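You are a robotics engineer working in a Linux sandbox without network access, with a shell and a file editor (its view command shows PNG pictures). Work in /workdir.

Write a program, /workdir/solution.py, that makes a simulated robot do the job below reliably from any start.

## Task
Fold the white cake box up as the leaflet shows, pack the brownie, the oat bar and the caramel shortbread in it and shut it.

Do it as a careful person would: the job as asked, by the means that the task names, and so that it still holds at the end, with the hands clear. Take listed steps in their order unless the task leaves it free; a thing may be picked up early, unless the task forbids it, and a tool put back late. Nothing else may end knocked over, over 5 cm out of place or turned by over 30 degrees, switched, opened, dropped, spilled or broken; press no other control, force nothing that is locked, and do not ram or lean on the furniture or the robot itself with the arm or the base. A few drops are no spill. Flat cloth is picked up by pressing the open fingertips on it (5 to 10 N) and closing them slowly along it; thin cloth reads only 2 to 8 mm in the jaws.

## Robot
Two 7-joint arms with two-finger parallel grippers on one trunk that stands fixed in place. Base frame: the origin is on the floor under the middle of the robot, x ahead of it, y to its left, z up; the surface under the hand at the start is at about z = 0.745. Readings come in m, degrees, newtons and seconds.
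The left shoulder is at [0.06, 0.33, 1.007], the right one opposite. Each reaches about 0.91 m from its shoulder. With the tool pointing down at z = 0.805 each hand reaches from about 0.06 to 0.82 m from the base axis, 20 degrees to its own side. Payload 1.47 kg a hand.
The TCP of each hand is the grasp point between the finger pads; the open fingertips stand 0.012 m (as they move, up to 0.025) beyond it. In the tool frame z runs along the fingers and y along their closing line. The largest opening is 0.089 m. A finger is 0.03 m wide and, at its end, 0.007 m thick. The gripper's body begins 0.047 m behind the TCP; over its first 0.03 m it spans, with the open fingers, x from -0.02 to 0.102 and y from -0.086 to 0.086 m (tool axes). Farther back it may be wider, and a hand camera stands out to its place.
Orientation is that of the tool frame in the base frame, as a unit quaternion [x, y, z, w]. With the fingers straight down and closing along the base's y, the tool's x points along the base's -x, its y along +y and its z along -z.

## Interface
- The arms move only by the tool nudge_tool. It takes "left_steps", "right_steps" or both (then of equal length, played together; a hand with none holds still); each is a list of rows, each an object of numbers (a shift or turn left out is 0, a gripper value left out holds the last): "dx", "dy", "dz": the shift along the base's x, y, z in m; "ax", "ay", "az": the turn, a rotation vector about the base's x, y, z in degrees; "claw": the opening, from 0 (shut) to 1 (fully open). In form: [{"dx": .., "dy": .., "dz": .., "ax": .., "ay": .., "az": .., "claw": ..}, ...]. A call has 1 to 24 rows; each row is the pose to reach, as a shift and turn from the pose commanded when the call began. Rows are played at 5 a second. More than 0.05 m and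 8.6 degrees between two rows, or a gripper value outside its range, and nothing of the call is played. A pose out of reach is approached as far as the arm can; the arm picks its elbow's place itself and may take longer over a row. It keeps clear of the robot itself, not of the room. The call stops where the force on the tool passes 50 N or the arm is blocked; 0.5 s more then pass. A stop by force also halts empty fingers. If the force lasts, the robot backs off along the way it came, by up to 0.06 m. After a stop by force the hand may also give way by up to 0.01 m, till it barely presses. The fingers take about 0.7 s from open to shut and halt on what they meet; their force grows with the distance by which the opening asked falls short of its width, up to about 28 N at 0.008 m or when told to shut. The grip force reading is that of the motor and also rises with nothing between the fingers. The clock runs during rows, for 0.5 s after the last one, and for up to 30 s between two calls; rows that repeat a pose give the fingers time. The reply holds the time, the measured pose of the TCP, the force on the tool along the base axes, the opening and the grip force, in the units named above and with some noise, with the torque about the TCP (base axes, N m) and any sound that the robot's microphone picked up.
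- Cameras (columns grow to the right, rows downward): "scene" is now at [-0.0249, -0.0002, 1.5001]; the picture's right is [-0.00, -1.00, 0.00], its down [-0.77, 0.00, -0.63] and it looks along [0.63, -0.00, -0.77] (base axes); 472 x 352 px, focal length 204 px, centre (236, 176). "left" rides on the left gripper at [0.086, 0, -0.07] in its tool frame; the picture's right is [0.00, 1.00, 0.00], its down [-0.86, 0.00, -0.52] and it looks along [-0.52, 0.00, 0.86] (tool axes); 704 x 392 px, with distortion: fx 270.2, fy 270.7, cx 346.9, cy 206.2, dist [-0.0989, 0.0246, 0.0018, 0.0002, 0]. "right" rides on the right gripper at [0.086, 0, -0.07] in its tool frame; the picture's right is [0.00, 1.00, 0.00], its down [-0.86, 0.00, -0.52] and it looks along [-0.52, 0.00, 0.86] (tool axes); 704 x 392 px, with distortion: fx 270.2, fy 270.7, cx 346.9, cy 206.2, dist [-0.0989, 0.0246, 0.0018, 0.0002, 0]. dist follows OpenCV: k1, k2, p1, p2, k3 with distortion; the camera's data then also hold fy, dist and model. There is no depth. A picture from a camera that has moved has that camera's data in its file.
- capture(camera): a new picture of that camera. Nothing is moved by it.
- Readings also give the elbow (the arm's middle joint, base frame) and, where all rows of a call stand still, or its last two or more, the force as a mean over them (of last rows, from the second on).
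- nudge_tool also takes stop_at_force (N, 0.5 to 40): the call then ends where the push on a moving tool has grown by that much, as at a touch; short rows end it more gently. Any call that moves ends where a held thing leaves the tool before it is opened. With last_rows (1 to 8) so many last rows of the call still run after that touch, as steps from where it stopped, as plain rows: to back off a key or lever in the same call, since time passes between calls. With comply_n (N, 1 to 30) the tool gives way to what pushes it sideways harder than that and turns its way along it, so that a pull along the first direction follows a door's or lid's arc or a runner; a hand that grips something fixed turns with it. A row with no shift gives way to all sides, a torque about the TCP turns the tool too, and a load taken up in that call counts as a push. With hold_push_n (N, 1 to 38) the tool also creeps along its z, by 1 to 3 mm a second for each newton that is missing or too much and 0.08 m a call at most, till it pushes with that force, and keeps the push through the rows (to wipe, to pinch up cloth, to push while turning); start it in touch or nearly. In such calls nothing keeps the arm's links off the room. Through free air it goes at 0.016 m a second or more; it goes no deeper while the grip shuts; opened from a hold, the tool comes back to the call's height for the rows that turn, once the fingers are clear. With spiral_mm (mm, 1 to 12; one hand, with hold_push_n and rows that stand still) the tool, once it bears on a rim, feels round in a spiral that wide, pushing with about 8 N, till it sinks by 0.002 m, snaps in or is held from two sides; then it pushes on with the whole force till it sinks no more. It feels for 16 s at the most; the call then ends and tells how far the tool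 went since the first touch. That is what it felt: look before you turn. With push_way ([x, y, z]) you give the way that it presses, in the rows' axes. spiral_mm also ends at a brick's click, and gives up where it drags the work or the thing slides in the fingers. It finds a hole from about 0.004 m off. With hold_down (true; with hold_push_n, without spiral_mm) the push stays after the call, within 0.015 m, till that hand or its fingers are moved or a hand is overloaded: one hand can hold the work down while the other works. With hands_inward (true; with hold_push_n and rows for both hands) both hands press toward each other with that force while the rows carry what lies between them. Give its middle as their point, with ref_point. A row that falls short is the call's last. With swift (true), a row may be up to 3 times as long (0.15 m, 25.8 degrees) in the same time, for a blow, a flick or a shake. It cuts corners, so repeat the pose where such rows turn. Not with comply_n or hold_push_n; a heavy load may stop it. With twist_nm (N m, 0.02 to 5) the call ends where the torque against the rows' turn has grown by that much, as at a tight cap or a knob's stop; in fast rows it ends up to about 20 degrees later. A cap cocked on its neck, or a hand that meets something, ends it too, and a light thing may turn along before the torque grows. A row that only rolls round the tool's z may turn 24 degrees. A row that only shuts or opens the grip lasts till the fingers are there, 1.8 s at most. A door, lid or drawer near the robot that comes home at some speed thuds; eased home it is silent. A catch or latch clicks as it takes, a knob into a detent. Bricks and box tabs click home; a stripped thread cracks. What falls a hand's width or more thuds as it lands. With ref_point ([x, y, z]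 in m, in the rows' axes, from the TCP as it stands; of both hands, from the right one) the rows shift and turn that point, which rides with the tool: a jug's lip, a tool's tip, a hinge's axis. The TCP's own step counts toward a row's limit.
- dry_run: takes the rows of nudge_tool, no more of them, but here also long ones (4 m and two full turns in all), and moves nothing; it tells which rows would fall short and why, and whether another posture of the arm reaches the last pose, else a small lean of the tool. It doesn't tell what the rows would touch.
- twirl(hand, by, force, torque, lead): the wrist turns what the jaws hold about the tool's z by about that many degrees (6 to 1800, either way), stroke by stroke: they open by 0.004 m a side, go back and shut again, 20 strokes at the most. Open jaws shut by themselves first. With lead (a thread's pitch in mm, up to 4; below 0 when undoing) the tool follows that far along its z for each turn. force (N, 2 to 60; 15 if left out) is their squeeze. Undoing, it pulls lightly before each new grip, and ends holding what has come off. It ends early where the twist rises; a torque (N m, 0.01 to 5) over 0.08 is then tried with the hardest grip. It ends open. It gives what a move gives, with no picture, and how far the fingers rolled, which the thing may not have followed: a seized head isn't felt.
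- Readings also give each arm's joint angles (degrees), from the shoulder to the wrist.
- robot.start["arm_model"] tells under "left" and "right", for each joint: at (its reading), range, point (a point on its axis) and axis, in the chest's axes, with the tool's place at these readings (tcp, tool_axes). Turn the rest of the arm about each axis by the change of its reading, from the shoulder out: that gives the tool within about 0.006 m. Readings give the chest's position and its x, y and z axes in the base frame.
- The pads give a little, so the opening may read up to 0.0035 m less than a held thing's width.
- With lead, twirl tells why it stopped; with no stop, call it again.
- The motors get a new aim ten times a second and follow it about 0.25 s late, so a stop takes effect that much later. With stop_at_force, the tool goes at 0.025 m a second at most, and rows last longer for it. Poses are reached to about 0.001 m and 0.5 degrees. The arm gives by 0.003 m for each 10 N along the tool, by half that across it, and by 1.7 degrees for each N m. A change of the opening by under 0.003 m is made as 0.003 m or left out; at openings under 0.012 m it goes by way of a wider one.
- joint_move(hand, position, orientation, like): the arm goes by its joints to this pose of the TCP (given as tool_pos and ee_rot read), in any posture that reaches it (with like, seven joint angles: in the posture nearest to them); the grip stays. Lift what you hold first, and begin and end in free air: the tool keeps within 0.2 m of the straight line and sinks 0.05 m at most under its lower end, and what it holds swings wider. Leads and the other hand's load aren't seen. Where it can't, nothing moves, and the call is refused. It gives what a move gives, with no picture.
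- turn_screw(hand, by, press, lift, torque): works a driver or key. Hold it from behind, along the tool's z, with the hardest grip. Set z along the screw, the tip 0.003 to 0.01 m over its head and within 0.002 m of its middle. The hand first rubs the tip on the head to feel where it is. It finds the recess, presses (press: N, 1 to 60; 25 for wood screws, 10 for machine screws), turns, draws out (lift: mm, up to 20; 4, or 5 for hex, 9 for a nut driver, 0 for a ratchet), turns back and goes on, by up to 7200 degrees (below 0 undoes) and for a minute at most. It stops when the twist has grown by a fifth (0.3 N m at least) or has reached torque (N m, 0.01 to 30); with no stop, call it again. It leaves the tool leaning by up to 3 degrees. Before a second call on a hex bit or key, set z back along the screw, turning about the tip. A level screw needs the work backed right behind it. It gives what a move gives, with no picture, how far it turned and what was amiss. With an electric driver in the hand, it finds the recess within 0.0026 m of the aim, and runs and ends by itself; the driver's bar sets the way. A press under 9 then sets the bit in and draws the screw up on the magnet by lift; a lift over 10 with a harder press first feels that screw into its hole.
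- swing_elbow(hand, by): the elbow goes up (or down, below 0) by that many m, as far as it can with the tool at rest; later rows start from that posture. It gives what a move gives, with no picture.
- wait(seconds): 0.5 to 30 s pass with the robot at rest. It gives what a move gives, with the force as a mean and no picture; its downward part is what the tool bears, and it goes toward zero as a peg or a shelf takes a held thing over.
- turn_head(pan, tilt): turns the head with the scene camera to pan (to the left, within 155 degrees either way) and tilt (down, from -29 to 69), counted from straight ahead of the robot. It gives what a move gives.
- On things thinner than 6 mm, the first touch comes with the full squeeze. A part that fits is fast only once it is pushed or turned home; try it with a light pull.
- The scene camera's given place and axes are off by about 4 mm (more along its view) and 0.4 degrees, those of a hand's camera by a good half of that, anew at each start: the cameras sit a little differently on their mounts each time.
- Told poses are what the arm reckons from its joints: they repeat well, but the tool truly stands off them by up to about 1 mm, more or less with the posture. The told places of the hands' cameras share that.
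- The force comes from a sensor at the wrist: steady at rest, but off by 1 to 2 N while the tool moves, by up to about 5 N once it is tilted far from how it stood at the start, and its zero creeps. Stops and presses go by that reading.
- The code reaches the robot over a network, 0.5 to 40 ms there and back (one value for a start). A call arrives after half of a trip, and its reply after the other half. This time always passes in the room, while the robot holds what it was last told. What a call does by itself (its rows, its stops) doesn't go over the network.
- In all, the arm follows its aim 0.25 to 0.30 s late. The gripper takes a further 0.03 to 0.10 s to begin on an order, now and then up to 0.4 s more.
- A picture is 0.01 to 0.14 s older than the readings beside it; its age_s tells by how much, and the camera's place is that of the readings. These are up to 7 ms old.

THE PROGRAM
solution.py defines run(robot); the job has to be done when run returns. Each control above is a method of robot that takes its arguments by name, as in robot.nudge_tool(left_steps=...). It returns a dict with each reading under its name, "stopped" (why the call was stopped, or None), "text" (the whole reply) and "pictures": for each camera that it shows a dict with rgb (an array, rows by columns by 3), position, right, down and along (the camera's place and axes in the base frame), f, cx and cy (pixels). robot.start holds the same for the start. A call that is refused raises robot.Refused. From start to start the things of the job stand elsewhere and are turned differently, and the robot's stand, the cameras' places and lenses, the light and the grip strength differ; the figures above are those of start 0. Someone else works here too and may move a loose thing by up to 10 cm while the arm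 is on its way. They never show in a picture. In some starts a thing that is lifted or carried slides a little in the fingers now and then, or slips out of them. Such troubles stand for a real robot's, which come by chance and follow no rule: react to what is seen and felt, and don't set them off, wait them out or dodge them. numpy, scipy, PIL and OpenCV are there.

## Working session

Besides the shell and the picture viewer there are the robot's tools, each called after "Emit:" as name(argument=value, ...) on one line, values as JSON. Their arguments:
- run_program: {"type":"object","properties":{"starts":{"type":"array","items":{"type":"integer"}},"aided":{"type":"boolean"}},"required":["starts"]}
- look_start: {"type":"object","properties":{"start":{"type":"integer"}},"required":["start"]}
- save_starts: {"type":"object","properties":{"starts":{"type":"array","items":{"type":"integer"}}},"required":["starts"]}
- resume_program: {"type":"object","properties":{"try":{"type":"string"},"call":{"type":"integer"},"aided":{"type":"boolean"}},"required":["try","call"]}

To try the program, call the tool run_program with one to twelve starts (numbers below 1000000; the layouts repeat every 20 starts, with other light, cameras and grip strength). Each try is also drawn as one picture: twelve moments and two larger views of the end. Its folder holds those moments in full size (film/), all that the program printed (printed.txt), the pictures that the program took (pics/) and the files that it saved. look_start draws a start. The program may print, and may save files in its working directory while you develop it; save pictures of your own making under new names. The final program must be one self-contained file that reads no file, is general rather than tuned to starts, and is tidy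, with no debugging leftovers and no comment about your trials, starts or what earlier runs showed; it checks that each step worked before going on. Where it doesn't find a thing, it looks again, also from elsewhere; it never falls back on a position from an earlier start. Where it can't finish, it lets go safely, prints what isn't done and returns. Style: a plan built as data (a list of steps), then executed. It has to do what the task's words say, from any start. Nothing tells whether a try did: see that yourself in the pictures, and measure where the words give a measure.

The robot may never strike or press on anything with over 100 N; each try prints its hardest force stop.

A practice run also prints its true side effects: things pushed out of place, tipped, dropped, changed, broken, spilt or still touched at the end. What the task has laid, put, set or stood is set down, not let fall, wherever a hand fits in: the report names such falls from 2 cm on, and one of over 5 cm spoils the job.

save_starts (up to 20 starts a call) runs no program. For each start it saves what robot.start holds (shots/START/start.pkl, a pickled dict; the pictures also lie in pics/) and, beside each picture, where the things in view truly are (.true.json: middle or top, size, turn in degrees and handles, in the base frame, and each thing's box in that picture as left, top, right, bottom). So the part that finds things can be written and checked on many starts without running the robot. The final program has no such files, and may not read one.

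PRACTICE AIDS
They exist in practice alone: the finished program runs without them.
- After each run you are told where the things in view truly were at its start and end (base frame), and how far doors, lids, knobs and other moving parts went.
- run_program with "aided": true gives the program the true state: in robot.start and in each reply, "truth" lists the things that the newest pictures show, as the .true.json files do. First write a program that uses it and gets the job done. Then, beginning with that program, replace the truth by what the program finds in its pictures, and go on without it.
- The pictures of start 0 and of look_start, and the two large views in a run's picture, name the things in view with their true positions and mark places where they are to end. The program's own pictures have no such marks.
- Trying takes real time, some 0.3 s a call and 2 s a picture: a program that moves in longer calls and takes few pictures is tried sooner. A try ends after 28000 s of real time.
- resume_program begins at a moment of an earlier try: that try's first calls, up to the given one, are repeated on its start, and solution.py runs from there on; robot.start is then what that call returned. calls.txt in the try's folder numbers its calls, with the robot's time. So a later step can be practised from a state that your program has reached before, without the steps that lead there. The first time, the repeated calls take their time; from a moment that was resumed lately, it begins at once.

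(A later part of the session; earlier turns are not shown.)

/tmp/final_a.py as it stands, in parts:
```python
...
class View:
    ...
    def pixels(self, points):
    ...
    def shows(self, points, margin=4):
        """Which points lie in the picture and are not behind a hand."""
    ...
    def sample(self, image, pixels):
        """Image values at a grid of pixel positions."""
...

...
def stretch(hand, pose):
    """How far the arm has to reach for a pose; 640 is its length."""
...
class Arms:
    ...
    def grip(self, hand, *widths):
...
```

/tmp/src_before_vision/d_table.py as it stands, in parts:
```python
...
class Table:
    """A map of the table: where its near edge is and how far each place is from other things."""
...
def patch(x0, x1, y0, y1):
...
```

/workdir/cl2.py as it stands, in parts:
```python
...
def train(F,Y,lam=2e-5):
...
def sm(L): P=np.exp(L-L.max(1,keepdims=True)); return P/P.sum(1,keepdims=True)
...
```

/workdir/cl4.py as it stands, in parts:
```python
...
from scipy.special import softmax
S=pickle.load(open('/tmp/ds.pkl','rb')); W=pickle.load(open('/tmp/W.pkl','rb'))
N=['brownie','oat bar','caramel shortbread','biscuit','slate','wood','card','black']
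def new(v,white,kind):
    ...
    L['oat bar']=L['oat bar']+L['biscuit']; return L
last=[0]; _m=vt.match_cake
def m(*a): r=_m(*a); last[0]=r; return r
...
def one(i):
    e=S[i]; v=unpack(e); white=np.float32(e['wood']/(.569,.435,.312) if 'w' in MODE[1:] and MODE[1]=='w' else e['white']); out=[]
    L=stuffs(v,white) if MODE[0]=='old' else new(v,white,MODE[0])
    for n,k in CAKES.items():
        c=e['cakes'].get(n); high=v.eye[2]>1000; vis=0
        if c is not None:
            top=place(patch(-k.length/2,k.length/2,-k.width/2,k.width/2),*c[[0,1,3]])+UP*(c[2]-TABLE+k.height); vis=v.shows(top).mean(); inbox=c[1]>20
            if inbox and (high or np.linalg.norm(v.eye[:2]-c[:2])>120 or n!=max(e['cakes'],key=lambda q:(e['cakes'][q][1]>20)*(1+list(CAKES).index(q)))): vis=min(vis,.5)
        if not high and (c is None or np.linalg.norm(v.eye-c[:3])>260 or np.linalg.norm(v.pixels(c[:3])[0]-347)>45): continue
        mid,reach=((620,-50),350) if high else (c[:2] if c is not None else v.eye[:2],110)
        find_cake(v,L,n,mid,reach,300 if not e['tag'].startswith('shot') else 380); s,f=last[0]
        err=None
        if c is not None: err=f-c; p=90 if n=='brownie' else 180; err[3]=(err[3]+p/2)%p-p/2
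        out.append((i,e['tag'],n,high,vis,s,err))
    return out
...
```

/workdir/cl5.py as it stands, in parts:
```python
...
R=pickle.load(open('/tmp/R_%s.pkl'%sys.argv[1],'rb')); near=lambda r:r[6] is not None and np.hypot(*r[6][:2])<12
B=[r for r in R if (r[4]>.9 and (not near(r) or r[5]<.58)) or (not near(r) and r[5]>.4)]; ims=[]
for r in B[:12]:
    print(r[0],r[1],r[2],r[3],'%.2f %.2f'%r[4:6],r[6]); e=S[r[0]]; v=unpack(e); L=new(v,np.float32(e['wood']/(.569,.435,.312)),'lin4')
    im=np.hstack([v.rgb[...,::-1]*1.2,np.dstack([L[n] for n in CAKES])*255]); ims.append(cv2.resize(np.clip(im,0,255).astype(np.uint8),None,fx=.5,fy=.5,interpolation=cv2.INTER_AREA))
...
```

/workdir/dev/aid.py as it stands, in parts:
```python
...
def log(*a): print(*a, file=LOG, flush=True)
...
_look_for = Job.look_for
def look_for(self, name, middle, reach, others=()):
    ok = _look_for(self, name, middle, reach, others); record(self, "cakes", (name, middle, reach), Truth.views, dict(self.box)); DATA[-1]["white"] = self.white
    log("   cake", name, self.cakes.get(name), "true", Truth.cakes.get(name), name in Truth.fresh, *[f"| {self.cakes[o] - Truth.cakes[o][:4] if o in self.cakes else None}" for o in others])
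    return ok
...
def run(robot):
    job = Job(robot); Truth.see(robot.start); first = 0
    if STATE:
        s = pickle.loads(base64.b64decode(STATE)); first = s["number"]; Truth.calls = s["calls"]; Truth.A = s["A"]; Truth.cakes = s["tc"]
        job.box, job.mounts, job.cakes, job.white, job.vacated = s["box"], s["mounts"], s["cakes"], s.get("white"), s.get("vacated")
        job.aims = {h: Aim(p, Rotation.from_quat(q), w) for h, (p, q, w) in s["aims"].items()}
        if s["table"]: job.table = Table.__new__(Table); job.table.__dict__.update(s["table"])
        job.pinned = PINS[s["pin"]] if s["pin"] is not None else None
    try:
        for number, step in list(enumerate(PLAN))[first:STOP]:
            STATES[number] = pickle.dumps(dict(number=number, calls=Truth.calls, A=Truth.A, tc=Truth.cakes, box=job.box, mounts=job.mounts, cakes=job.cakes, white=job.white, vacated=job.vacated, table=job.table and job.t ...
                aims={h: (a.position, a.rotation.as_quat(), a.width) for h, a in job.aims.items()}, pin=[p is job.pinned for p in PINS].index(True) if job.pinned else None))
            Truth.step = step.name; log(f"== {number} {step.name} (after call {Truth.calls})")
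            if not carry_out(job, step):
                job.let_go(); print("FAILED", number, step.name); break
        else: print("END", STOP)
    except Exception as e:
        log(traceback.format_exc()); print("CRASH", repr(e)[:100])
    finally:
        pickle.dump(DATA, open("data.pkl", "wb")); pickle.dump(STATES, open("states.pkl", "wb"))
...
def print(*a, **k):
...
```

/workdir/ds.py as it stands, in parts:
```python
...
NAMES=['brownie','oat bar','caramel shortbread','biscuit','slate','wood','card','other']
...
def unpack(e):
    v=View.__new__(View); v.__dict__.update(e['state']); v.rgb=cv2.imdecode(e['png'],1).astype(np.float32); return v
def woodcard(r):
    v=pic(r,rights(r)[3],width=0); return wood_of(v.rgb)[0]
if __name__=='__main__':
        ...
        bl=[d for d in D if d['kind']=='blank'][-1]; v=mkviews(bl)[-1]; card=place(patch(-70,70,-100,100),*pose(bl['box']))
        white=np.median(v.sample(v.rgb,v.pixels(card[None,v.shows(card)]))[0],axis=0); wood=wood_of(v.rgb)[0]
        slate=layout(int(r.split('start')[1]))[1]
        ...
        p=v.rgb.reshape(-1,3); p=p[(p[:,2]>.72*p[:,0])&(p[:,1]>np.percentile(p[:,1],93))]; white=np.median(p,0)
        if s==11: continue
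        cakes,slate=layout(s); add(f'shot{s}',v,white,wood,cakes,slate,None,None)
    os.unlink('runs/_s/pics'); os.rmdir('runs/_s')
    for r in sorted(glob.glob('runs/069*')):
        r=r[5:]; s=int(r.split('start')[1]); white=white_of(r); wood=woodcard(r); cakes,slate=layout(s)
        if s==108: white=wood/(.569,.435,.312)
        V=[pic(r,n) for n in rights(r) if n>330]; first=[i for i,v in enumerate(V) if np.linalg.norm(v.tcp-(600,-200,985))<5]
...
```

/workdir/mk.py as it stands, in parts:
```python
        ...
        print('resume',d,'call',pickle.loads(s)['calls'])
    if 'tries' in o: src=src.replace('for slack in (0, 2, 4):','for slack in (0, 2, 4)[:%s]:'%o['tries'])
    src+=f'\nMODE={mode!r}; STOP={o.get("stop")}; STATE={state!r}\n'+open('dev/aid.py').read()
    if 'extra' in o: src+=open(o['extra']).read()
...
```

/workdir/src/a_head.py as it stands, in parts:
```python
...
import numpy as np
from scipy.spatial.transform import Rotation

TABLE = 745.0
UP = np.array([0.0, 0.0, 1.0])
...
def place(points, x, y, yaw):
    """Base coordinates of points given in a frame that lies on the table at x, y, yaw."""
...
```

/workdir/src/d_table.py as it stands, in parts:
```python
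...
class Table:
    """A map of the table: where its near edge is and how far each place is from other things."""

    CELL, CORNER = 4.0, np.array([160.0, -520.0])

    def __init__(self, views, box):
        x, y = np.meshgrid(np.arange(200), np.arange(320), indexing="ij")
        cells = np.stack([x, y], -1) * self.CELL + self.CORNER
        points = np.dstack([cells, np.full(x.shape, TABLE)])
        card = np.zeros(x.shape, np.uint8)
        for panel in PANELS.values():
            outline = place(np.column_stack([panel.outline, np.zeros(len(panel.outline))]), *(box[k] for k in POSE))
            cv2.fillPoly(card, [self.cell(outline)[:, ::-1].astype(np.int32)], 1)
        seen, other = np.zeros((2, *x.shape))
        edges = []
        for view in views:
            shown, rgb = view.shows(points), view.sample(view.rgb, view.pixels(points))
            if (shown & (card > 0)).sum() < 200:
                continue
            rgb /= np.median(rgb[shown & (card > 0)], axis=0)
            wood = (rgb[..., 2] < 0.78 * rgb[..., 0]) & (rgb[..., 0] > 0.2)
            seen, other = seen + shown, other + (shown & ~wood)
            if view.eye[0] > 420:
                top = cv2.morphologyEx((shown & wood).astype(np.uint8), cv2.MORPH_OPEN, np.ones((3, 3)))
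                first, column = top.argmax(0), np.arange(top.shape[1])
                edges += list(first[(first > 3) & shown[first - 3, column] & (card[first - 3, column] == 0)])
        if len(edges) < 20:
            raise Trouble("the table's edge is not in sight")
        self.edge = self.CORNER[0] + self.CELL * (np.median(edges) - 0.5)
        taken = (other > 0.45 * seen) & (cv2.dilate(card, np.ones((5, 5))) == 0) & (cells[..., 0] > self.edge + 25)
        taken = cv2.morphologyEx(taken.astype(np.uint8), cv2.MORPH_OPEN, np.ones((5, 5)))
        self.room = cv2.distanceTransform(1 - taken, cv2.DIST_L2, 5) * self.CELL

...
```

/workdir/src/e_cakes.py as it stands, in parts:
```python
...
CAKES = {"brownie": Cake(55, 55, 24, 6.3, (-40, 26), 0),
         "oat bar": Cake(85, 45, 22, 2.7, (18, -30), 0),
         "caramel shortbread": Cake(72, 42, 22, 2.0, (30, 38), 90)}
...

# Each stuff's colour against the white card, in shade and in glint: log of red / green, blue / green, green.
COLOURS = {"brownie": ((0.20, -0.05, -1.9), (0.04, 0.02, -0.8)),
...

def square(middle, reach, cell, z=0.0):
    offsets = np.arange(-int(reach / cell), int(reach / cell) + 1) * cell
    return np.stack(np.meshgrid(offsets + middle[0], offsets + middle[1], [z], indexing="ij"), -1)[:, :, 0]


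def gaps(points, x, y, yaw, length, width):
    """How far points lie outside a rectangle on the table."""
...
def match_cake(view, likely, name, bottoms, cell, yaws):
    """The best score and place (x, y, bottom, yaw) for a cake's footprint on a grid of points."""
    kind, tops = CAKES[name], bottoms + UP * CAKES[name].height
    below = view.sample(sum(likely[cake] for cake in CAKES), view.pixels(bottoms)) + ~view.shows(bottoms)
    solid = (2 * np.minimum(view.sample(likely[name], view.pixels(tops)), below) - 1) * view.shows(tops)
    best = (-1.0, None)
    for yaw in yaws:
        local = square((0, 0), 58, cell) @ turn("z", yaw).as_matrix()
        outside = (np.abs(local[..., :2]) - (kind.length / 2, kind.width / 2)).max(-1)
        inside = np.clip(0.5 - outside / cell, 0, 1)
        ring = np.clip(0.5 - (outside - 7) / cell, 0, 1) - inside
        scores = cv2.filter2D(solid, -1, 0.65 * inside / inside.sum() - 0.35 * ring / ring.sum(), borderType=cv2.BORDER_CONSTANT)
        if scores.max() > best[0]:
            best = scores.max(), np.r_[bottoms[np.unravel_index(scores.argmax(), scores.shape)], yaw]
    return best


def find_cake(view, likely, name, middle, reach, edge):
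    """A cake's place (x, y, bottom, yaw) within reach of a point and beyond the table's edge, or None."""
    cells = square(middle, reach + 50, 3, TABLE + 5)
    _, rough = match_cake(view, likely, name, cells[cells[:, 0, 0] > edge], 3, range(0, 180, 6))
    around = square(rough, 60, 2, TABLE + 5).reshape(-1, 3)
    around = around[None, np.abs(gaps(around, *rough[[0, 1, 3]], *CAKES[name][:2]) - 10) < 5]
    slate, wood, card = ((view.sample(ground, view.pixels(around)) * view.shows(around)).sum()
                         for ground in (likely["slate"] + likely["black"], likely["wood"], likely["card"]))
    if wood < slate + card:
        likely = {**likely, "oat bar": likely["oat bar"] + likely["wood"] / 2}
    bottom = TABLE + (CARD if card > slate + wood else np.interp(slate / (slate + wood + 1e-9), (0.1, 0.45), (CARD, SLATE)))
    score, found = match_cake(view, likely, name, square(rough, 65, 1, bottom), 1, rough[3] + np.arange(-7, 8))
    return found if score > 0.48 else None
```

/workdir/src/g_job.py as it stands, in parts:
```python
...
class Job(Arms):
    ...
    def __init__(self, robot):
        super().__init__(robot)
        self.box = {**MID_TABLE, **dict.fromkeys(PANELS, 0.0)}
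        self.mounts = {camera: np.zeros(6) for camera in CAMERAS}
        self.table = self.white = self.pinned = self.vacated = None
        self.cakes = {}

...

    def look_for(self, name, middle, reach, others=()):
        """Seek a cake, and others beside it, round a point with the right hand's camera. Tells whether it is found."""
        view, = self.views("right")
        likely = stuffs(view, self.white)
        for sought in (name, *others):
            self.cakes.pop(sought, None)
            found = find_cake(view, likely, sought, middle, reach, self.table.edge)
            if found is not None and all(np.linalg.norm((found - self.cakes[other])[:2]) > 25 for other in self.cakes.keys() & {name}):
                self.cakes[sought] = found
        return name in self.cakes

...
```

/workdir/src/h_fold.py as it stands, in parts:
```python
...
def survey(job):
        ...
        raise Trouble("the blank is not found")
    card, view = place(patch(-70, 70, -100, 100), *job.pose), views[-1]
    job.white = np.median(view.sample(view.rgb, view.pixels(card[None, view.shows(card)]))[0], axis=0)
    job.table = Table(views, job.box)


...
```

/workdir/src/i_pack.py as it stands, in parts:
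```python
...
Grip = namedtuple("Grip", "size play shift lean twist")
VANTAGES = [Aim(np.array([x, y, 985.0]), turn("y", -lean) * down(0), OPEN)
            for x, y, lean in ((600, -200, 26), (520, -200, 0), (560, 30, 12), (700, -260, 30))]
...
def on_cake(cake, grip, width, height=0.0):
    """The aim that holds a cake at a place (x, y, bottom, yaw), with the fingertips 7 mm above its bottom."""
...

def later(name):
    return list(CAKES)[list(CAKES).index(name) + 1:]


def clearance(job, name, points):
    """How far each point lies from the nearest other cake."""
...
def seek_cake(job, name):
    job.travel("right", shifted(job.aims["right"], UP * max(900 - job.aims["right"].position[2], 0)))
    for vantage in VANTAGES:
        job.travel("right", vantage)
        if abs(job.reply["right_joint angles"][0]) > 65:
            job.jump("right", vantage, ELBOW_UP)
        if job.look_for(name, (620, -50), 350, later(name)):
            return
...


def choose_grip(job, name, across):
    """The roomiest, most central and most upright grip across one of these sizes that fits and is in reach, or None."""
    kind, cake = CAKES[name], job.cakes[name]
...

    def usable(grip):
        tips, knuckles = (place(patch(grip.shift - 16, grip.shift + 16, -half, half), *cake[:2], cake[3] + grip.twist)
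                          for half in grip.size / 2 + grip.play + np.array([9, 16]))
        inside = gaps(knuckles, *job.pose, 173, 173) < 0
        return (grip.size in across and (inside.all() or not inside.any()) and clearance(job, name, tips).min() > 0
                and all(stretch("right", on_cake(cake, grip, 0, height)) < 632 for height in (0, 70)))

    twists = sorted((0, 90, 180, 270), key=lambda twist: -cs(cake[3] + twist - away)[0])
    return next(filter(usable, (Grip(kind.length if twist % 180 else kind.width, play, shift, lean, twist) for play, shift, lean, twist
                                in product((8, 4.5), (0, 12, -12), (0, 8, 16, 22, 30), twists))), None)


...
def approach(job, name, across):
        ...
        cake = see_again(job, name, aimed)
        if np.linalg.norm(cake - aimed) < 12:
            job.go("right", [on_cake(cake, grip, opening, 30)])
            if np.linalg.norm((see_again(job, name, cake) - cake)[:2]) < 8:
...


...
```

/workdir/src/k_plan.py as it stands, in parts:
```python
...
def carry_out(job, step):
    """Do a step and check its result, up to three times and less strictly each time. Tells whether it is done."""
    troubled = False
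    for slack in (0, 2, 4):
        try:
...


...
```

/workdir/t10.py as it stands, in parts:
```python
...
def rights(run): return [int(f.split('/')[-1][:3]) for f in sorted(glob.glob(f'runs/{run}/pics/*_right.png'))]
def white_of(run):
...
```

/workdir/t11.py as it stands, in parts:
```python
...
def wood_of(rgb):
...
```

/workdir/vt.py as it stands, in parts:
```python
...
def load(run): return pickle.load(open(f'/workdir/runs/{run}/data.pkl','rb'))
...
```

```bash
cd /workdir; python3 - <<'EOF'
s=open('ds.py').read()
s=s.replace("def woodcard(r):\n    v=pic(r,rights(r)[3],width=0); return wood_of(v.rgb)[0]","""def wood_ref(v,white):
    x,y=np.meshgrid(np.arange(200),np.arange(320),indexing='ij'); P=np.dstack([x*4+160.,y*4-520.,np.full(x.shape,TABLE)])
    raw=v.sample(v.rgb,v.pixels(P)); rgb=raw/np.minimum(white,255); return np.median(raw[v.shows(P)&(rgb[...,2]<.78*rgb[...,0])&(rgb[...,0]>.2)],0)
def woodcard(r): return wood_ref(pic(r,rights(r)[3],width=0),white_of(r))""")
s=s.replace("axis=0); wood=wood_of(v.rgb)[0]","axis=0); wood=wood_ref(v,white)")
s=s.replace("        if s==11: continue\n","        if s==11: continue\n        wood=wood_ref(v,white)\n")
s=s.replace("if s==108: white=wood/(.569,.435,.312)","if s==108: white=np.array([313.,305,295])\n        if s in (101,102,103,105): continue")
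open('ds.py','w').write(s)
s=open('src/d_table.py').read()
s=s.replace('''"""A map of the table: where its near edge is and how far each place is from other things."""''','''"""A map of the table: its near edge, how far each place is from other things, and its colour in the last view."""''')
s=s.replace("""            rgb /= np.median(rgb[shown & (card > 0)], axis=0)
            wood = (rgb[..., 2] < 0.78 * rgb[..., 0]) & (rgb[..., 0] > 0.2)
""","""            red, _, blue = cv2.split(rgb / np.median(rgb[shown & (card > 0)], axis=0))
            wood = (blue < 0.78 * red) & (red > 0.2)
            self.colour = np.median(rgb[shown & wood], axis=0)
""")
open('src/d_table.py','w').write(s)
s=open('src/h_fold.py').read()
a=s.index("    card, view = place(patch(-70"); b=s.index("    job.table = Table(views")
s=s[:a]+s[b:]; open('src/h_fold.py','w').write(s)
s=open('src/g_job.py').read()
s=s.replace("self.table = self.white = self.pinned","self.table = self.pinned").replace("stuffs(view, self.white)","stuffs(view, self.table.colour)")
open('src/g_job.py','w').write(s)
s=open('dev/aid.py').read()
s=s.replace('DATA[-1]["white"] = self.white','DATA[-1]["wood"] = self.table.colour').replace('job.cakes, job.white, job.vacated =','job.cakes, job.vacated =').replace(' s.get("white"),','').replace(' white=job.white,','')
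open('dev/aid.py','w').write(s)
EOF
python3 ds.py; cat > cl8.py <<'EOF'
from ds import *
from cl2 import train,sm
np.set_printoptions(precision=2)
S=pickle.load(open('/tmp/ds.pkl','rb')); rng=np.random.default_rng(0); X,Y=[],[]
R=np.array([np.log(e['wood']/e['white']) for e in S]); print(np.exp(R.mean(0)),(R[:,0]-R[:,1]).std(),(R[:,2]-R[:,1]).std(),R[:,1].std())
for i,e in enumerate(S):
    v=unpack(e); L=cv2.imdecode(e['lab'],0); dark=v.rgb[...,1]<.24*e['white'][1]; L[(L==7)&~dark]=6; L[L==7]=255
    for rep in range(2):
        gain=np.float32(min(np.exp(rng.normal(.05,.2)),1.6) if rep else 1); rgb=np.minimum(v.rgb*gain,255)
        w=(e['wood']*gain*np.exp(rng.normal(0,.006,3)+rng.normal(0,.06))).astype(np.float32)
        soft=cv2.GaussianBlur(rgb,(0,0),.7)+3; matt=cv2.morphologyEx(soft,cv2.MORPH_OPEN,np.ones((7,7)))
        r,g,b=cv2.split(np.log(matt/(w+3))); F=np.dstack([r-g,b-g,g,cv2.GaussianBlur(np.log(soft/matt)[...,1],(0,0),3)])
        for c in range(7):
            f=F[L==c]
            if len(f)>60: n=min(30,len(f)//10); X.append(f[rng.choice(len(f),n,replace=False)]); Y+=[c]*n
X=np.vstack(X).astype(float); Y=np.array(Y); W=train(X,Y,3e-6); P=sm(np.c_[X,np.ones(len(X))]@W); print(np.array([P[Y==c].mean(0) for c in range(7)]))
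s=open('src/e_cakes.py').read(); a=s.index('# Each stuff' if '# Each stuff' in s else '# The evidence'); b=s.index('def square(')
rows=[f'"{n}": ({", ".join("%.1f"%x for x in w)})' for n,w in zip(NAMES,W.T)]
s=s[:a]+'''# The evidence for each stuff: weights of log red / green, blue / green and green (all against the table's), speckle and one.
STUFFS = {'''+',\n          '.join(rows)+'''}
LOOK_ALIKE = {"brownie": ("caramel shortbread", 0.6), "oat bar": ("wood", 0.4), "caramel shortbread": ("brownie", 0.6)}


def stuffs(view, wood):
    """For each stuff a picture of how likely each pixel is to show it."""
    soft = cv2.GaussianBlur(view.rgb, (0, 0), 0.7) + 3
    matt = cv2.morphologyEx(soft, cv2.MORPH_OPEN, np.ones((7, 7)))
    red, green, blue = cv2.split(np.log(matt / (wood + 3)))
    speckle = cv2.GaussianBlur(np.log(soft / matt)[..., 1], (0, 0), 3)
    signs = np.dstack([red - green, blue - green, green, speckle, np.ones_like(green)])
    return dict(zip(STUFFS, softmax([signs @ np.float32(weights) for weights in STUFFS.values()], axis=0)))


'''+s[b:]
open('src/e_cakes.py','w').write(s)
EOF
python3 cl8.py; python3 - <<'EOF'
s=open('/workdir/src/e_cakes.py').read()
s=s.replace('''    kind, tops = CAKES[name], bottoms + UP * CAKES[name].height
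    below = view.sample(sum(likely[cake] for cake in CAKES), view.pixels(bottoms)) + ~view.shows(bottoms)
    solid = (2 * np.minimum(view.sample(likely[name], view.pixels(tops)), below) - 1) * view.shows(tops)
''','''    kind, tops, (alike, share) = CAKES[name], bottoms + UP * CAKES[name].height, LOOK_ALIKE[name]
    above = view.sample(likely[name] + share * likely[alike] + likely["biscuit"] / 2, view.pixels(tops))
    below = view.sample(1 - likely["slate"] - likely["card"] - 0.6 * likely["wood"], view.pixels(bottoms)) + ~view.shows(bottoms)
    solid = (2 * np.minimum(above, below) - 1) * view.shows(tops)
''')
s=s.replace('''    slate, wood, card = ((view.sample(ground, view.pixels(around)) * view.shows(around)).sum()
                         for ground in (likely["slate"] + likely["black"], likely["wood"], likely["card"]))
    if wood < slate + card:
        likely = {**likely, "oat bar": likely["oat bar"] + likely["wood"] / 2}
''','''    slate, wood, card = ((view.sample(likely[ground], view.pixels(around)) * view.shows(around)).sum()
                         for ground in ("slate", "wood", "card"))
''')
open('/workdir/src/e_cakes.py','w').write(s)
s=open('/workdir/src/a_head.py').read()
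s=s.replace("import Rotation\n","import Rotation\nfrom scipy.special import softmax\n"); open('/workdir/src/a_head.py','w').write(s)
s=open('/workdir/cl4.py').read()
s=s.replace("L=stuffs(v,white) if MODE[0]=='old' else new(v,white,MODE[0])","L=stuffs(v,np.float32(e['wood']))").replace("300 if not e['tag'].startswith('shot') else 380","EDGE[int(e['tag'].split('t')[-1])%20]")
s=s.replace("last=[0];","EDGE={k:385 for k in range(20)}\nfor p in glob.glob('runs/06[3-8]*/states.pkl'):\n    for st in list(pickle.load(open(p,'rb')).values())[-1:]:\n        t=pickle.loads(st)['table']\n        if t: EDGE[int(p.split('/')[1].split('t')[-1])%20]=t['edge']\nlast=[0];")
open('/workdir/cl4.py','w').write(s)
s=open('/workdir/cl5.py').read()
s=s.replace("new(v,np.float32(e['wood']/(.569,.435,.312)),'lin4')","stuffs(v,np.float32(e['wood']))"); open('/workdir/cl5.py','w').write(s)
EOF
grep -A8 '^STUFFS' src/e_cakes.py; export OMP_NUM_THREADS=1 OPENBLAS_NUM_THREADS=1; python3 cl4.py src:w 2>&1 | tail
```

```text
475
[0.63 0.49 0.35] 0.019055556914865296 0.022949723093935122 0.08429314491678787
[[0.92 0.   0.02 0.   0.02 0.   0.03]
 [0.01 0.85 0.01 0.05 0.   0.08 0.01]
 [0.02 0.   0.96 0.01 0.   0.01 0.01]
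 [0.02 0.09 0.01 0.85 0.   0.02 0.01]
 [0.02 0.   0.   0.   0.95 0.   0.03]
 [0.   0.06 0.01 0.   0.   0.92 0.  ]
 [0.02 0.   0.   0.   0.02 0.   0.95]]
STUFFS = {"brownie": (16.4, 67.5, -9.5, 35.7, -12.6),
          "oat bar": (22.8, -70.2, 6.7, 34.2, 14.9),
          "caramel shortbread": (74.0, 18.6, 7.5, -75.3, 12.7),
          "biscuit": (15.4, -66.7, -1.3, 100.8, 8.4),
          "slate": (-104.8, 86.3, -11.4, -0.6, -43.2),
          "wood": (21.1, -39.9, 7.6, -83.7, 19.8),
          "card": (-44.8, 4.4, 0.5, -11.0, 0.0)}
LOOK_ALIKE = {"brownie": ("caramel shortbread", 0.6), "oat bar": ("wood", 0.4), "caramel shortbread": ("brownie", 0.6)}

['src', 'w'] 692 lost 0
   brow [28. 36. 37. 55. 64. 78.] false [59. 31. 31. 31.] rms [1.4 1.1 0.  1.2] max [5. 5. 0. 3.]
   oat  [34. 40. 51. 58. 61. 70.] false [38. 37. 37. 35.] rms [1.7 1.2 0.3 0.9] max [5. 4. 3. 3.]
   cara [43. 60. 63. 70. 72. 79.] false [30. 28. 27. 26.] rms [1.  1.1 0.  0.5] max [3. 3. 0. 1.]
```

```bash
cd /workdir; sed -i 's/r\[5\]<.58/r[5]<.56/; s/r\[5\]>.4)/r[5]>.45)/' cl5.py; python3 cl5.py src_w
```

```text
34 063_start24 caramel shortbread True 1.00 0.43 [ 1. -1.  0. -1.]
212 066_start71 brownie True 0.50 0.59 [-1. 12.  0. 10.]
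241 066_start76 oat bar False 1.00 0.51 [5. 0. 3. 0.]
442 069_start108 brownie True 1.00 0.53 [4. 0. 0. 4.]
442 069_start108 oat bar True 0.97 0.55 [ 4.  3.  0. -1.]
443 069_start108 brownie True 1.00 0.55 [0. 0. 0. 4.]
446 069_start108 brownie True 1.00 0.36 [4. 0. 0. 4.]
446 069_start108 oat bar True 1.00 0.40 [3. 2. 0. 0.]
448 069_start108 brownie True 1.00 0.55 [0. 0. 0. 4.]
451 069_start108 brownie True 1.00 0.28 [4. 0. 0. 4.]
451 069_start108 oat bar True 1.00 0.34 [3. 2. 0. 0.]
452 069_start108 brownie True 1.00 0.51 [3. 0. 0. 4.]
14
```

View /workdir/view/a.png

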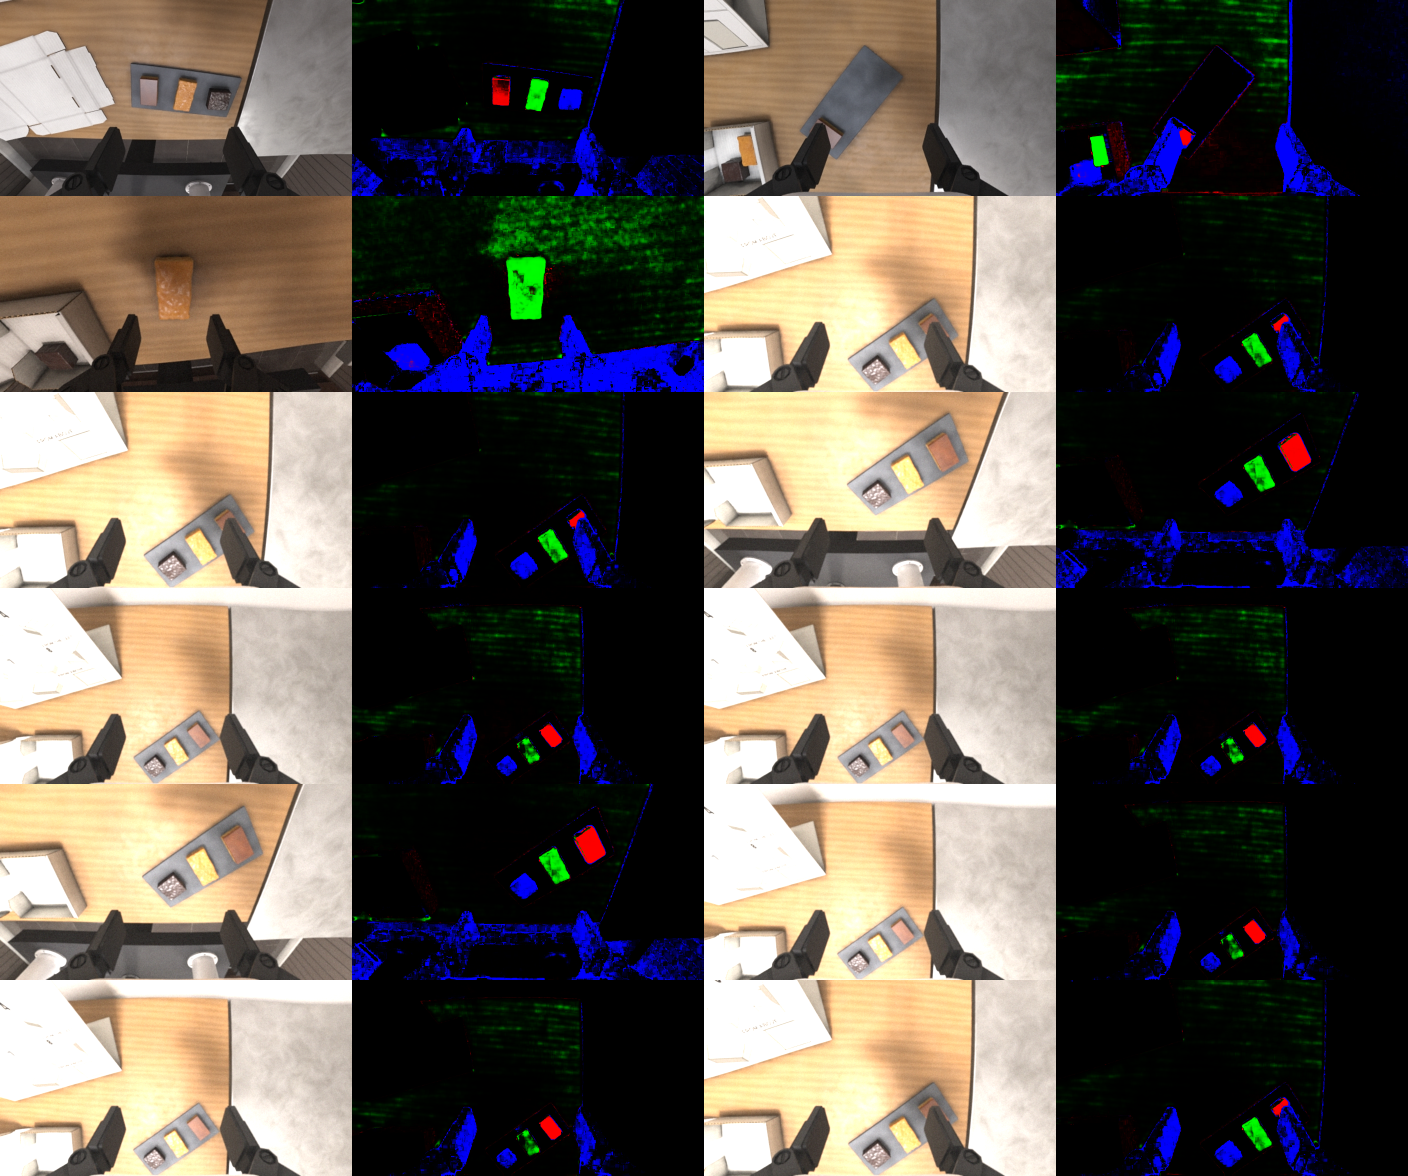

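```bash
cd /workdir; python3 - <<'EOF'
def sub(f,*pairs):
    s=open(f).read()
    for a,b in pairs:
        assert a in s,(f,a); s=s.replace(a,b)
    open(f,'w').write(s)
sub('src/e_cakes.py',('''"""A cake's place (x, y, bottom, yaw) within reach of a point and beyond the table's edge, or None."""''','''"""The best score and place for a cake within reach of a point and beyond the table's edge."""'''),
('''    score, found = match_cake(view, likely, name, square(rough, 65, 1, bottom), 1, rough[3] + np.arange(-7, 8))
    return found if score > 0.48 else None''','''    return match_cake(view, likely, name, square(rough, 65, 1, bottom), 1, rough[3] + np.arange(-7, 8))'''))
sub('src/g_job.py',('def look_for(self, name, middle, reach, others=()):','def look_for(self, name, middle, reach, least=0.38):'),
('"""Seek a cake, and others beside it, round','"""Seek a cake, and those to be packed later, round'),
('''        for sought in (name, *others):
            self.cakes.pop(sought, None)
            found = find_cake(view, likely, sought, middle, reach, self.table.edge)
            if found is not None and all(np.linalg.norm((found - self.cakes[other])[:2]) > 25 for other in self.cakes.keys() & {name}):
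                self.cakes[sought] = found
        return name in self.cakes''','''        scores = {}
        for sought in (name, *later(name)):
            scores[sought], found = find_cake(view, likely, sought, middle, reach, self.table.edge)
            if scores[sought] > (least if sought == name else 0.5):
                self.cakes[sought] = found
        return scores[name] > least'''))
sub('src/i_pack.py',('''def later(name):
    return list(CAKES)[list(CAKES).index(name) + 1:]


''',''),
('    for vantage in VANTAGES:\n','    for least, vantage in product((0.55, 0.4), VANTAGES):\n'),('350, later(name)):','350, least):'),
('''def choose_grip(job, name, across):''','''def usable(job, name, grip):
    """Whether the fingers have room for a grip and the arm reaches it."""
    cake = job.cakes[name]
    tips, knuckles = (place(patch(grip.shift - 16, grip.shift + 16, -half, half), *cake[:2], cake[3] + grip.twist)
                      for half in grip.size / 2 + grip.play + np.array([9, 16]))
    inside = gaps(knuckles, *job.pose, 173, 173) < 0
    return ((inside.all() or not inside.any()) and clearance(job, name, tips).min() > 0
            and all(stretch("right", on_cake(cake, grip, 0, height)) < 632 for height in (0, 70)))


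def choose_grip(job, name, across):'''),
('across one of these sizes that fits and is in reach, or None','across one of these sizes that is usable, or None'),
('''
    def usable(grip):
        tips, knuckles = (place(patch(grip.shift - 16, grip.shift + 16, -half, half), *cake[:2], cake[3] + grip.twist)
                          for half in grip.size / 2 + grip.play + np.array([9, 16]))
        inside = gaps(knuckles, *job.pose, 173, 173) < 0
        return (grip.size in across and (inside.all() or not inside.any()) and clearance(job, name, tips).min() > 0
                and all(stretch("right", on_cake(cake, grip, 0, height)) < 632 for height in (0, 70)))

''',''),
('''    return next(filter(usable, (Grip(kind.length if twist % 180 else kind.width, play, shift, lean, twist) for play, shift, lean, twist
                                in product((8, 4.5), (0, 12, -12), (0, 8, 16, 22, 30), twists))), None)''',
'''    grips = (Grip(kind.length if twist % 180 else kind.width, play, shift, lean, twist)
             for play, shift, lean, twist in product((8, 4.5), (0, 12, -12), (0, 8, 16, 22, 30), twists))
    return next((grip for grip in grips if grip.size in across and usable(job, name, grip)), None)'''),
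('        if np.linalg.norm(cake - aimed) < 12:\n','        if np.linalg.norm(cake - aimed) < 12 and usable(job, name, grip._replace(play=grip.play - 2)):\n'))
sub('src/e_cakes.py',('def stuffs(view','''def later(name):
    return list(CAKES)[list(CAKES).index(name) + 1:]


def stuffs(view'''))
sub('src/k_plan.py',('for slack in (0, 2, 4):','for slack in (0, 2, 4, 4, 4):'),('up to three times and less strictly each time','up to five times and less strictly after the first'))
sub('mk.py',("'for slack in (0, 2, 4):','for slack in (0, 2, 4)[","'for slack in (0, 2, 4, 4, 4):','for slack in (0, 2, 4, 4, 4)["))
sub('dev/aid.py',('def look_for(self, name, middle, reach, others=()):\n    ok = _look_for(self, name, middle, reach, others)','def look_for(self, name, middle, reach, least=0.38):\n    others = later(name); ok = _look_for(self, name, middle, reach, least)'),('log("   cake", name, self','log("   cake", name, ok, self'),('l[:170]','l[:330]'))
EOF
grep -n "job.cakes" src/*.py | cut -c1-150 | head -30; python3 mk.py vision stop=7 tries=1
```

```text
src/i_pack.py:26:                                                   for other, at in job.cakes.items() if other != name], axis=0)
src/i_pack.py:42:    cake = job.cakes[name]
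src/i_pack.py:52:    kind, cake = CAKES[name], job.cakes[name]
src/i_pack.py:85:    now, period = job.cakes[name], 90 if CAKES[name].length == CAKES[name].width else 180
src/i_pack.py:93:        aimed, grip = job.cakes[name], choose_grip(job, name, across)
src/i_pack.py:102:                job.cakes[name] = cake
src/i_pack.py:137:    kind, cake = CAKES[name], job.cakes[name]
src/i_pack.py:152:        set_down(job, name, grip, np.r_[job.vacated[:3], job.cakes[name][3]])
src/i_pack.py:154:    origin = job.cakes[name]
1611 lines
```

Emit:
run_program(starts=[107,105], aided=true)

```text
start 107: the program ran to its end; ended at 273 s after 170 calls; force stops 0; side effects: none; picture: runs/071_start107/film.png
truly, at the start (base frame, m): white cake box middle [0.448, 0.197, 0.746], turned -15.0 degrees; brownie middle [0.566, -0.061, 0.765], turned -164.0 degrees; white cake box inside top [0.448, 0.198, 0.748], turned -15.0 degrees; oat bar middle [0.585, -0.149, 0.764], turned -171.0 degrees; caramel shortbread middle [0.604, -0.237, 0.764], turned -166.0 degrees; white cake box back wall middle [0.479, 0.31, 0.746], turned to -0.0 degrees (shut 90.0, open 0.0); white cake box right side middle [0.556, 0.167, 0.746], turned to 0.0 degrees (shut 90.0, open 0.0); white cake box left side middle [0.34, 0.226, 0.746], turned to 0.0 degrees (shut 90.0, open 0.0); white cake box right back ear middle [0.587, 0.279, 0.746], turned to 0.0 degrees (shut 90.0, open 0.0); white cake box left back ear middle [0.371, 0.339, 0.746], turned to 0.0 degrees (shut 90.0, open 0.0); white cake box front wall middle [0.417, 0.084, 0.746], turned to -0.0 degrees (shut 90.0, open 0.0); white cake box lid middle [0.509, 0.418, 0.746], turned to 0.0 degrees (shut 90.0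, open 0.0); white cake box wall top middle [0.409, 0.056, 0.746], turned to -0.0 degrees (shut 90.0, open 0.0); white cake box right front ear middle [0.525, 0.054, 0.746], turned to -0.0 degrees (shut 90.0, open 0.0); white cake box left front ear middle [0.309, 0.113, 0.746], turned to -0.0 degrees (shut 90.0, open 0.0); serving slate middle [0.585, -0.149, 0.749], turned -168.0 degrees
truly, at the end (base frame, m): white cake box middle [0.409, 0.21, 0.747], turned 0.0 degrees; brownie middle [0.566, -0.061, 0.765], turned -164.0 degrees; white cake box inside top [0.409, 0.211, 0.748], turned 0.0 degrees; oat bar middle [0.585, -0.149, 0.764], turned -171.0 degrees; caramel shortbread middle [0.604, -0.237, 0.764], turned -166.0 degrees; white cake box inner wall middle [0.409, 0.045, 0.782], turned to 24.7 degrees (shut 90.0, open 0.0); white cake box wall top middle [0.409, 0.066, 0.763], turned to 3.4 degrees (shut 90.0, open 0.0); white cake box front wall middle [0.409, 0.094, 0.754], turned to 17.0 degrees (shut 90.0, open 0.0); white cake box right front ear middle [0.468, 0.118, 0.773], turned to 83.9 degrees (shut 90.0, open 0.0); white cake box left front ear middle [0.35, 0.119, 0.774], turned to 84.3 degrees (shut 90.0, open 0.0); white cake box back wall middle [0.41, 0.327, 0.747], turned to -0.0 degrees (shut 90.0, open 0.0); white cake box left side middle [0.321, 0.21, 0.772], turned to 86.8 degrees (shut 90.0, open 0.0); white cake box right side middle [0.497, 0.209, 0.772], turned to 87.1 degrees (shut 90.0, open 0.0); white cake box left back ear middle [0.304, 0.321, 0.771], turned to -39.5 degrees (shut 90.0, open 0.0); white cake box right back ear middle [0.515, 0.32, 0.771], turned to -37.1 degrees (shut 90.0, open 0.0); white cake box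 lid middle [0.411, 0.439, 0.746], turned to 0.0 degrees (shut 90.0, open 0.0)
truly, parts that move: white cake box back wall turns from 90 (shut) to 0 (open) degrees: -0 at the start, -0 to 0.4 on the way, -0 at the end; white cake box right side turns from 90 (shut) to 0 (open) degrees: 0 at the start, 0 to 160.6 on the way, 87.1 at the end; white cake box left side turns from 90 (shut) to 0 (open) degrees: 0 at the start, 0 to 161.3 on the way, 86.8 at the end; white cake box right back ear turns from 90 (shut) to 0 (open) degrees: 0 at the start, -76.1 to 0.1 on the way, -37.1 at the end; white cake box left back ear turns from 90 (shut) to 0 (open) degrees: 0 at the start, -78.4 to 0.2 on the way, -39.5 at the end; white cake box front wall turns from 90 (shut) to 0 (open) degrees: -0 at the start, -0.1 to 39.2 on the way, 17 at the end; white cake box lid turns from 90 (shut) to 0 (open) degrees: 0 at the start, -0.4 to 0 on the way, 0 at the end; white cake box wall top turns from 90 (shut) to 0 (open) degrees: -0 at the start, -0 to 15.1 on the way, 3.4 at the end
raise the front wall: a pose is out of reach
FAILED 6 raise the front wall

start 105: the program ran to its end; ended at 275 s after 166 calls; force stops 0; side effects: none; picture: runs/071_start105/film.png
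truly, at the start (base frame, m): white cake box middle [0.513, 0.194, 0.746], turned -4.0 degrees; brownie middle [0.553, -0.257, 0.765], turned 11.0 degrees; white cake box inside top [0.513, 0.196, 0.748], turned -4.0 degrees; oat bar middle [0.543, -0.167, 0.764], turned 4.0 degrees; caramel shortbread middle [0.532, -0.078, 0.764], turned 9.0 degrees; white cake box left front ear middle [0.393, 0.084, 0.746], turned to -0.0 degrees (shut 90.0, open 0.0); white cake box front wall middle [0.505, 0.077, 0.746], turned to -0.0 degrees (shut 90.0, open 0.0); white cake box left side middle [0.401, 0.202, 0.746], turned to 0.0 degrees (shut 90.0, open 0.0); white cake box wall top middle [0.503, 0.048, 0.746], turned to -0.0 degrees (shut 90.0, open 0.0); white cake box inner wall middle [0.501, 0.02, 0.746], turned to 0.0 degrees (shut 90.0, open 0.0); white cake box right front ear middle [0.617, 0.069, 0.746], turned to -0.0 degrees (shut 90.0, open 0.0); white cake box right side middle [0.625, 0.186, 0.746], turned to 0.0 degrees (shut 90.0, open 0.0); white cake box left back ear middle [0.41, 0.318, 0.746], turned to 0.0 degrees (shut 90.0, open 0.0); white cake box back wall middle [0.521, 0.311, 0.746], turned to -0.0 degrees (shut 90.0, open 0.0); white cake box right back ear middle [0.633, 0.303, 0.746], turned to 0.0 degrees (shut 90.0, open 0.0); serving slate middle [0.543, -0.167, 0.749], turned 7.0 degrees
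truly, at the end (base frame, m): white cake box middle [0.476, 0.267, 0.746], turned 1.0 degrees; brownie middle [0.553, -0.257, 0.765], turned 11.0 degrees; white cake box inside top [0.476, 0.269, 0.748], turned 1.0 degrees; oat bar middle [0.543, -0.167, 0.764], turned 4.0 degrees; caramel shortbread middle [0.532, -0.078, 0.764], turned 9.0 degrees; white cake box inner wall middle [0.478, 0.121, 0.806], turned to 27.1 degrees (shut 90.0, open 0.0); white cake box wall top middle [0.478, 0.133, 0.78], turned to 3.3 degrees (shut 90.0, open 0.0); white cake box front wall middle [0.477, 0.155, 0.762], turned to 38.0 degrees (shut 90.0, open 0.0); white cake box right front ear middle [0.536, 0.177, 0.774], turned to 84.5 degrees (shut 90.0, open 0.0); white cake box left front ear middle [0.418, 0.175, 0.774], turned to 84.5 degrees (shut 90.0, open 0.0); white cake box left side middle [0.388, 0.266, 0.772], turned to 86.3 degrees (shut 90.0, open 0.0); white cake box back wall middle [0.475, 0.384, 0.746], turned to -0.0 degrees (shut 90.0, open 0.0); white cake box right side middle [0.564, 0.268, 0.772], turned to 86.5 degrees (shut 90.0, open 0.0); white cake box left back ear middle [0.369, 0.376, 0.771], turned to -39.0 degrees (shut 90.0, open 0.0); white cake box right back ear middle [0.58, 0.379, 0.771], turned to -36.5 degrees (shut 90.0, open 0.0); white cake box lid middle [0.473, 0.496, 0.746], turned to 0.0 degrees (shut 90.0, open 0.0)
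truly, parts that move: white cake box left front ear turns from 90 (shut) to 0 (open) degrees: -0 at the start, -77.9 to 157.1 on the way, 84.5 at the end; white cake box front wall turns from 90 (shut) to 0 (open) degrees: -0 at the start, -0.1 to 80.3 on the way, 38 at the end; white cake box left side turns from 90 (shut) to 0 (open) degrees: 0 at the start, -2.1 to 161.1 on the way, 86.3 at the end; white cake box wall top turns from 90 (shut) to 0 (open) degrees: -0 at the start, -0 to 14.6 on the way, 3.3 at the end; white cake box inner wall turns from 90 (shut) to 0 (open) degrees: 0 at the start, 0 to 57.9 on the way, 27.1 at the end; white cake box right front ear turns from 90 (shut) to 0 (open) degrees: -0 at the start, -75.3 to 88.5 on the way, 84.5 at the end; white cake box right side turns from 90 (shut) to 0 (open) degrees: 0 at the start, 0 to 160.3 on the way, 86.5 at the end; white cake box left back ear turns from 90 (shut) to 0 (open) degrees: 0 at the start, -77.8 to 0.2 on the way, -39 at the end
raise the front wall: a pose is out of reach
FAILED 6 raise the front wall
```

```bash
cd /workdir; for r in 071_start107 071_start105; do grep -B1 -A1 "as far as" runs/$r/log.txt | cut -c1-520; done; cat kin.py | head -50
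```

```text
 161 260s R [  -0.3 -162.3   25.2] F[-2.4 -0.8  0.7] w2.7/19 j7=-7 WT=11 IW=45 |[0 1 1] t0
 162 262s R [   1.  -129.1   64.7] F[-3.7  0.5 -1.8] w3.2/20 j7=93 FW=39 WT=14 IW=50 |[-1  1  1] t0 right hand out of reach, approached as far as the arm can: row 8 (row 8: joint 1 at its end (1 is at the shoulder); short by 0.003 m and 2.0 degrees)
 163 263s R [   1.3 -129.1   64.7] F[-3.1  0.1 -1.3] w3.2/18 j7=93  |[0 1 1] t0 right hand out of reach, approached as far as the arm can: row 1 (row 1: joint 1 at its end (1 is at the shoulder); short by 0.011 m and 6.0 degrees)
!!!! raise the front wall: a pose is out of reach
 164 265s R [   0.7 -129.2   63.8] F[ 0.8 -2.2 -0.2] w24.0/1 j7=92 WT=11 IW=42 |[0 1 1] t0
 165 266s R [   1.1 -128.2   73.8] F[-0.7 -1.5 -1. ] w24.0/1 j7=93 WT=10 IW=40 |[0 1 1] t0 right hand out of reach, approached as far as the arm can: row 2 (row 2: joint 1 at its end (1 is at the shoulder); short by 0.01 m and 0.0 degrees)
 166 268s L [ -7.3  89.  110.5] F[ 0.6 -0.5 -0.4] w0.0/17 j7=69 FW=17 WT=3 IW=25 |[-3 33  2] t0
 167 270s R [   1.6 -127.7   75.1] F[-0.4 -0.4 -0.6] w43.5/0 j7=93  |[-3 33  2] t0
 168 271s R [   2.8 -127.2   81.2] F[-0.2 -0.4 -0.8] w43.5/0 j7=92  |[-3 33  2] t0 right hand out of reach, approached as far as the arm can: row 1 (row 1: joint 1 at its end (1 is at the shoulder); short by 0.004 m and 0.0 degrees)
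 169 272s R [   2.7 -126.6   84.7] F[-0.3 -0.5 -0.5] w43.5/0 j7=92  |[-3 33  2] t0 right hand out of reach, approached as far as the arm can: row 1 (row 1: joint 1 at its end (1 is at the shoulder); short by 0.004 m and 0.0 degrees)
 170 273s R [   1.3 -124.6   95.1] F[-0.2 -0.5 -0.6] w43.5/0 j7=92  |[-3 33  2] t0 right hand out of reach, approached as far as the arm can: row 3 (row 3: joint 1 at its end (1 is at the shoulder); short by 0.011 m and 0.0 degrees)
!!!! FAILED 6 raise the front wall
 160 264s R [   1.2 -163.2   25.3] F[ 1.  -0.9  1.8] w2.9/25 j7=-5 WT=9 IW=48 |[0 1 1] t0
 161 268s R [  0.5 -88.7  83.3] F[ 3.  -1.6 -0.1] w3.2/25 j7=52 nFE=88 FW=80 nS=86 WT=5 IW=29 fFE=88 fS=86 |[0 1 1] t0 right hand out of reach, approached as far as the arm can: row 16 (row 16: the arm is stretched; short by 0.007 m and 1.0 degrees)
!!!! raise the front wall: a pose is out of reach
 162 269s R [ -0.2 -87.5  82.8] F[-0.8 -1.   0.5] w23.2/0 j7=51 nFE=88 FW=73 IW=33 fFE=88 |[0 1 1] t0
 163 270s R [ -0.4 -87.2  85.2] F[ 0.4 -1.   0.6] w23.2/1 j7=51  |[0 1 1] t0 right hand out of reach, approached as far as the arm can: row 1 (row 1: the arm is stretched; short by 0.008 m and 0.0 degrees)
 164 273s L [ -8.2  88.9 109.2] F[-0.1 -0.3  0.2] w0.0/21 j7=66 nFE=84 FW=38 WT=3 IW=27 fFE=84 |[-4 46  1] t0
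 165 274s R [ -0.3 -86.4  85.6] F[-0.1 -0.4  0.2] w43.2/0 j7=51  |[-4 46  1] t0
 166 275s R [ -0.4 -86.4  87.9] F[-0.  -0.4  0.1] w43.2/0 j7=51  |[-4 46  1] t0 right hand out of reach, approached as far as the arm can: row 1 (row 1: the arm is stretched; short by 0.008 m and 0.0 degrees)
!!!! FAILED 6 raise the front wall
import pickle,glob,numpy as np
exec(''.join(open(f).read() for f in sorted(glob.glob('src/*.py'))))
from scipy.optimize import least_squares
S=pickle.load(open('shots/0/start.pkl','rb'))
def fk(hand,q):
    m=S['arm_model'][hand]; R=Rotation.identity(); t=np.zeros(3); pts=[]
    for a0,p,ax,a in zip(m['at'],m['point'],m['axis'],q):
        p=np.array(p)*1000; pts.append(R.apply(p)+t); r=turn(unit(np.array(ax)),a-a0); t=t+R.apply(p-r.apply(p)); R=R*r
    o=np.array([0,0,1007.])
    return R.apply(np.array(m['tcp'])*1000)+t+o, R*Rotation.from_matrix(np.array(m['tool_axes']).T), np.array(pts)+o
def ik(hand,pose,q0,fix=None):
    def f(q):
        p,R,_=fk(hand,q); r=np.r_[p-pose.position,(R*pose.rotation.inv()).as_rotvec()*300]
        return np.r_[r,0.003*(q-q0)] if fix is None else np.r_[r,q[fix[0]]-fix[1]]
    s=least_squares(f,q0); return s.x,np.linalg.norm(s.fun[:6])
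if __name__=='__main__':
    np.set_printoptions(precision=0,suppress=True,linewidth=200)
    for run in ('056_start0','056_start17'):
        D=pickle.load(open(f'runs/{run}/data.pkl','rb'))
        d=[d for d in D if 'near wing' in d['step']][0]; r=d['reply']; q=np.array(r['left_joint angles']); print(q,fk('left',q)[0],r['left_tool_pos'],r['left_elbow'])
        job=Job.__new__(Job); job.box=d['box']
        crease,along,normal=lid_frame(job.box['back wall'],job.box['lid']); flap=np.array([-1.,0,0])
        def tool(t): return aim(-cs(t)@np.array([along,flap]),flap)
        def gripping(angle,width=0.0,tilt=14,out=36,up=134):
            tw=turn(np.cross(flap,normal),angle); return job.at(crease+along*up+flap*81.7+tw.apply(flap*out),tw*tool(tilt),width)
        for a in (0,126):
            qq,_=ik('left',gripping(a),q)
            for j3 in list(np.arange(0,-141,-20))+list(np.arange(20,141,20)):
                if j3 in(0,20): q2=qq
                q2,e=ik('left',gripping(a),q2,(2,j3)); print(a,q2,round(e,1),fk('left',q2)[2][3])
        break
```

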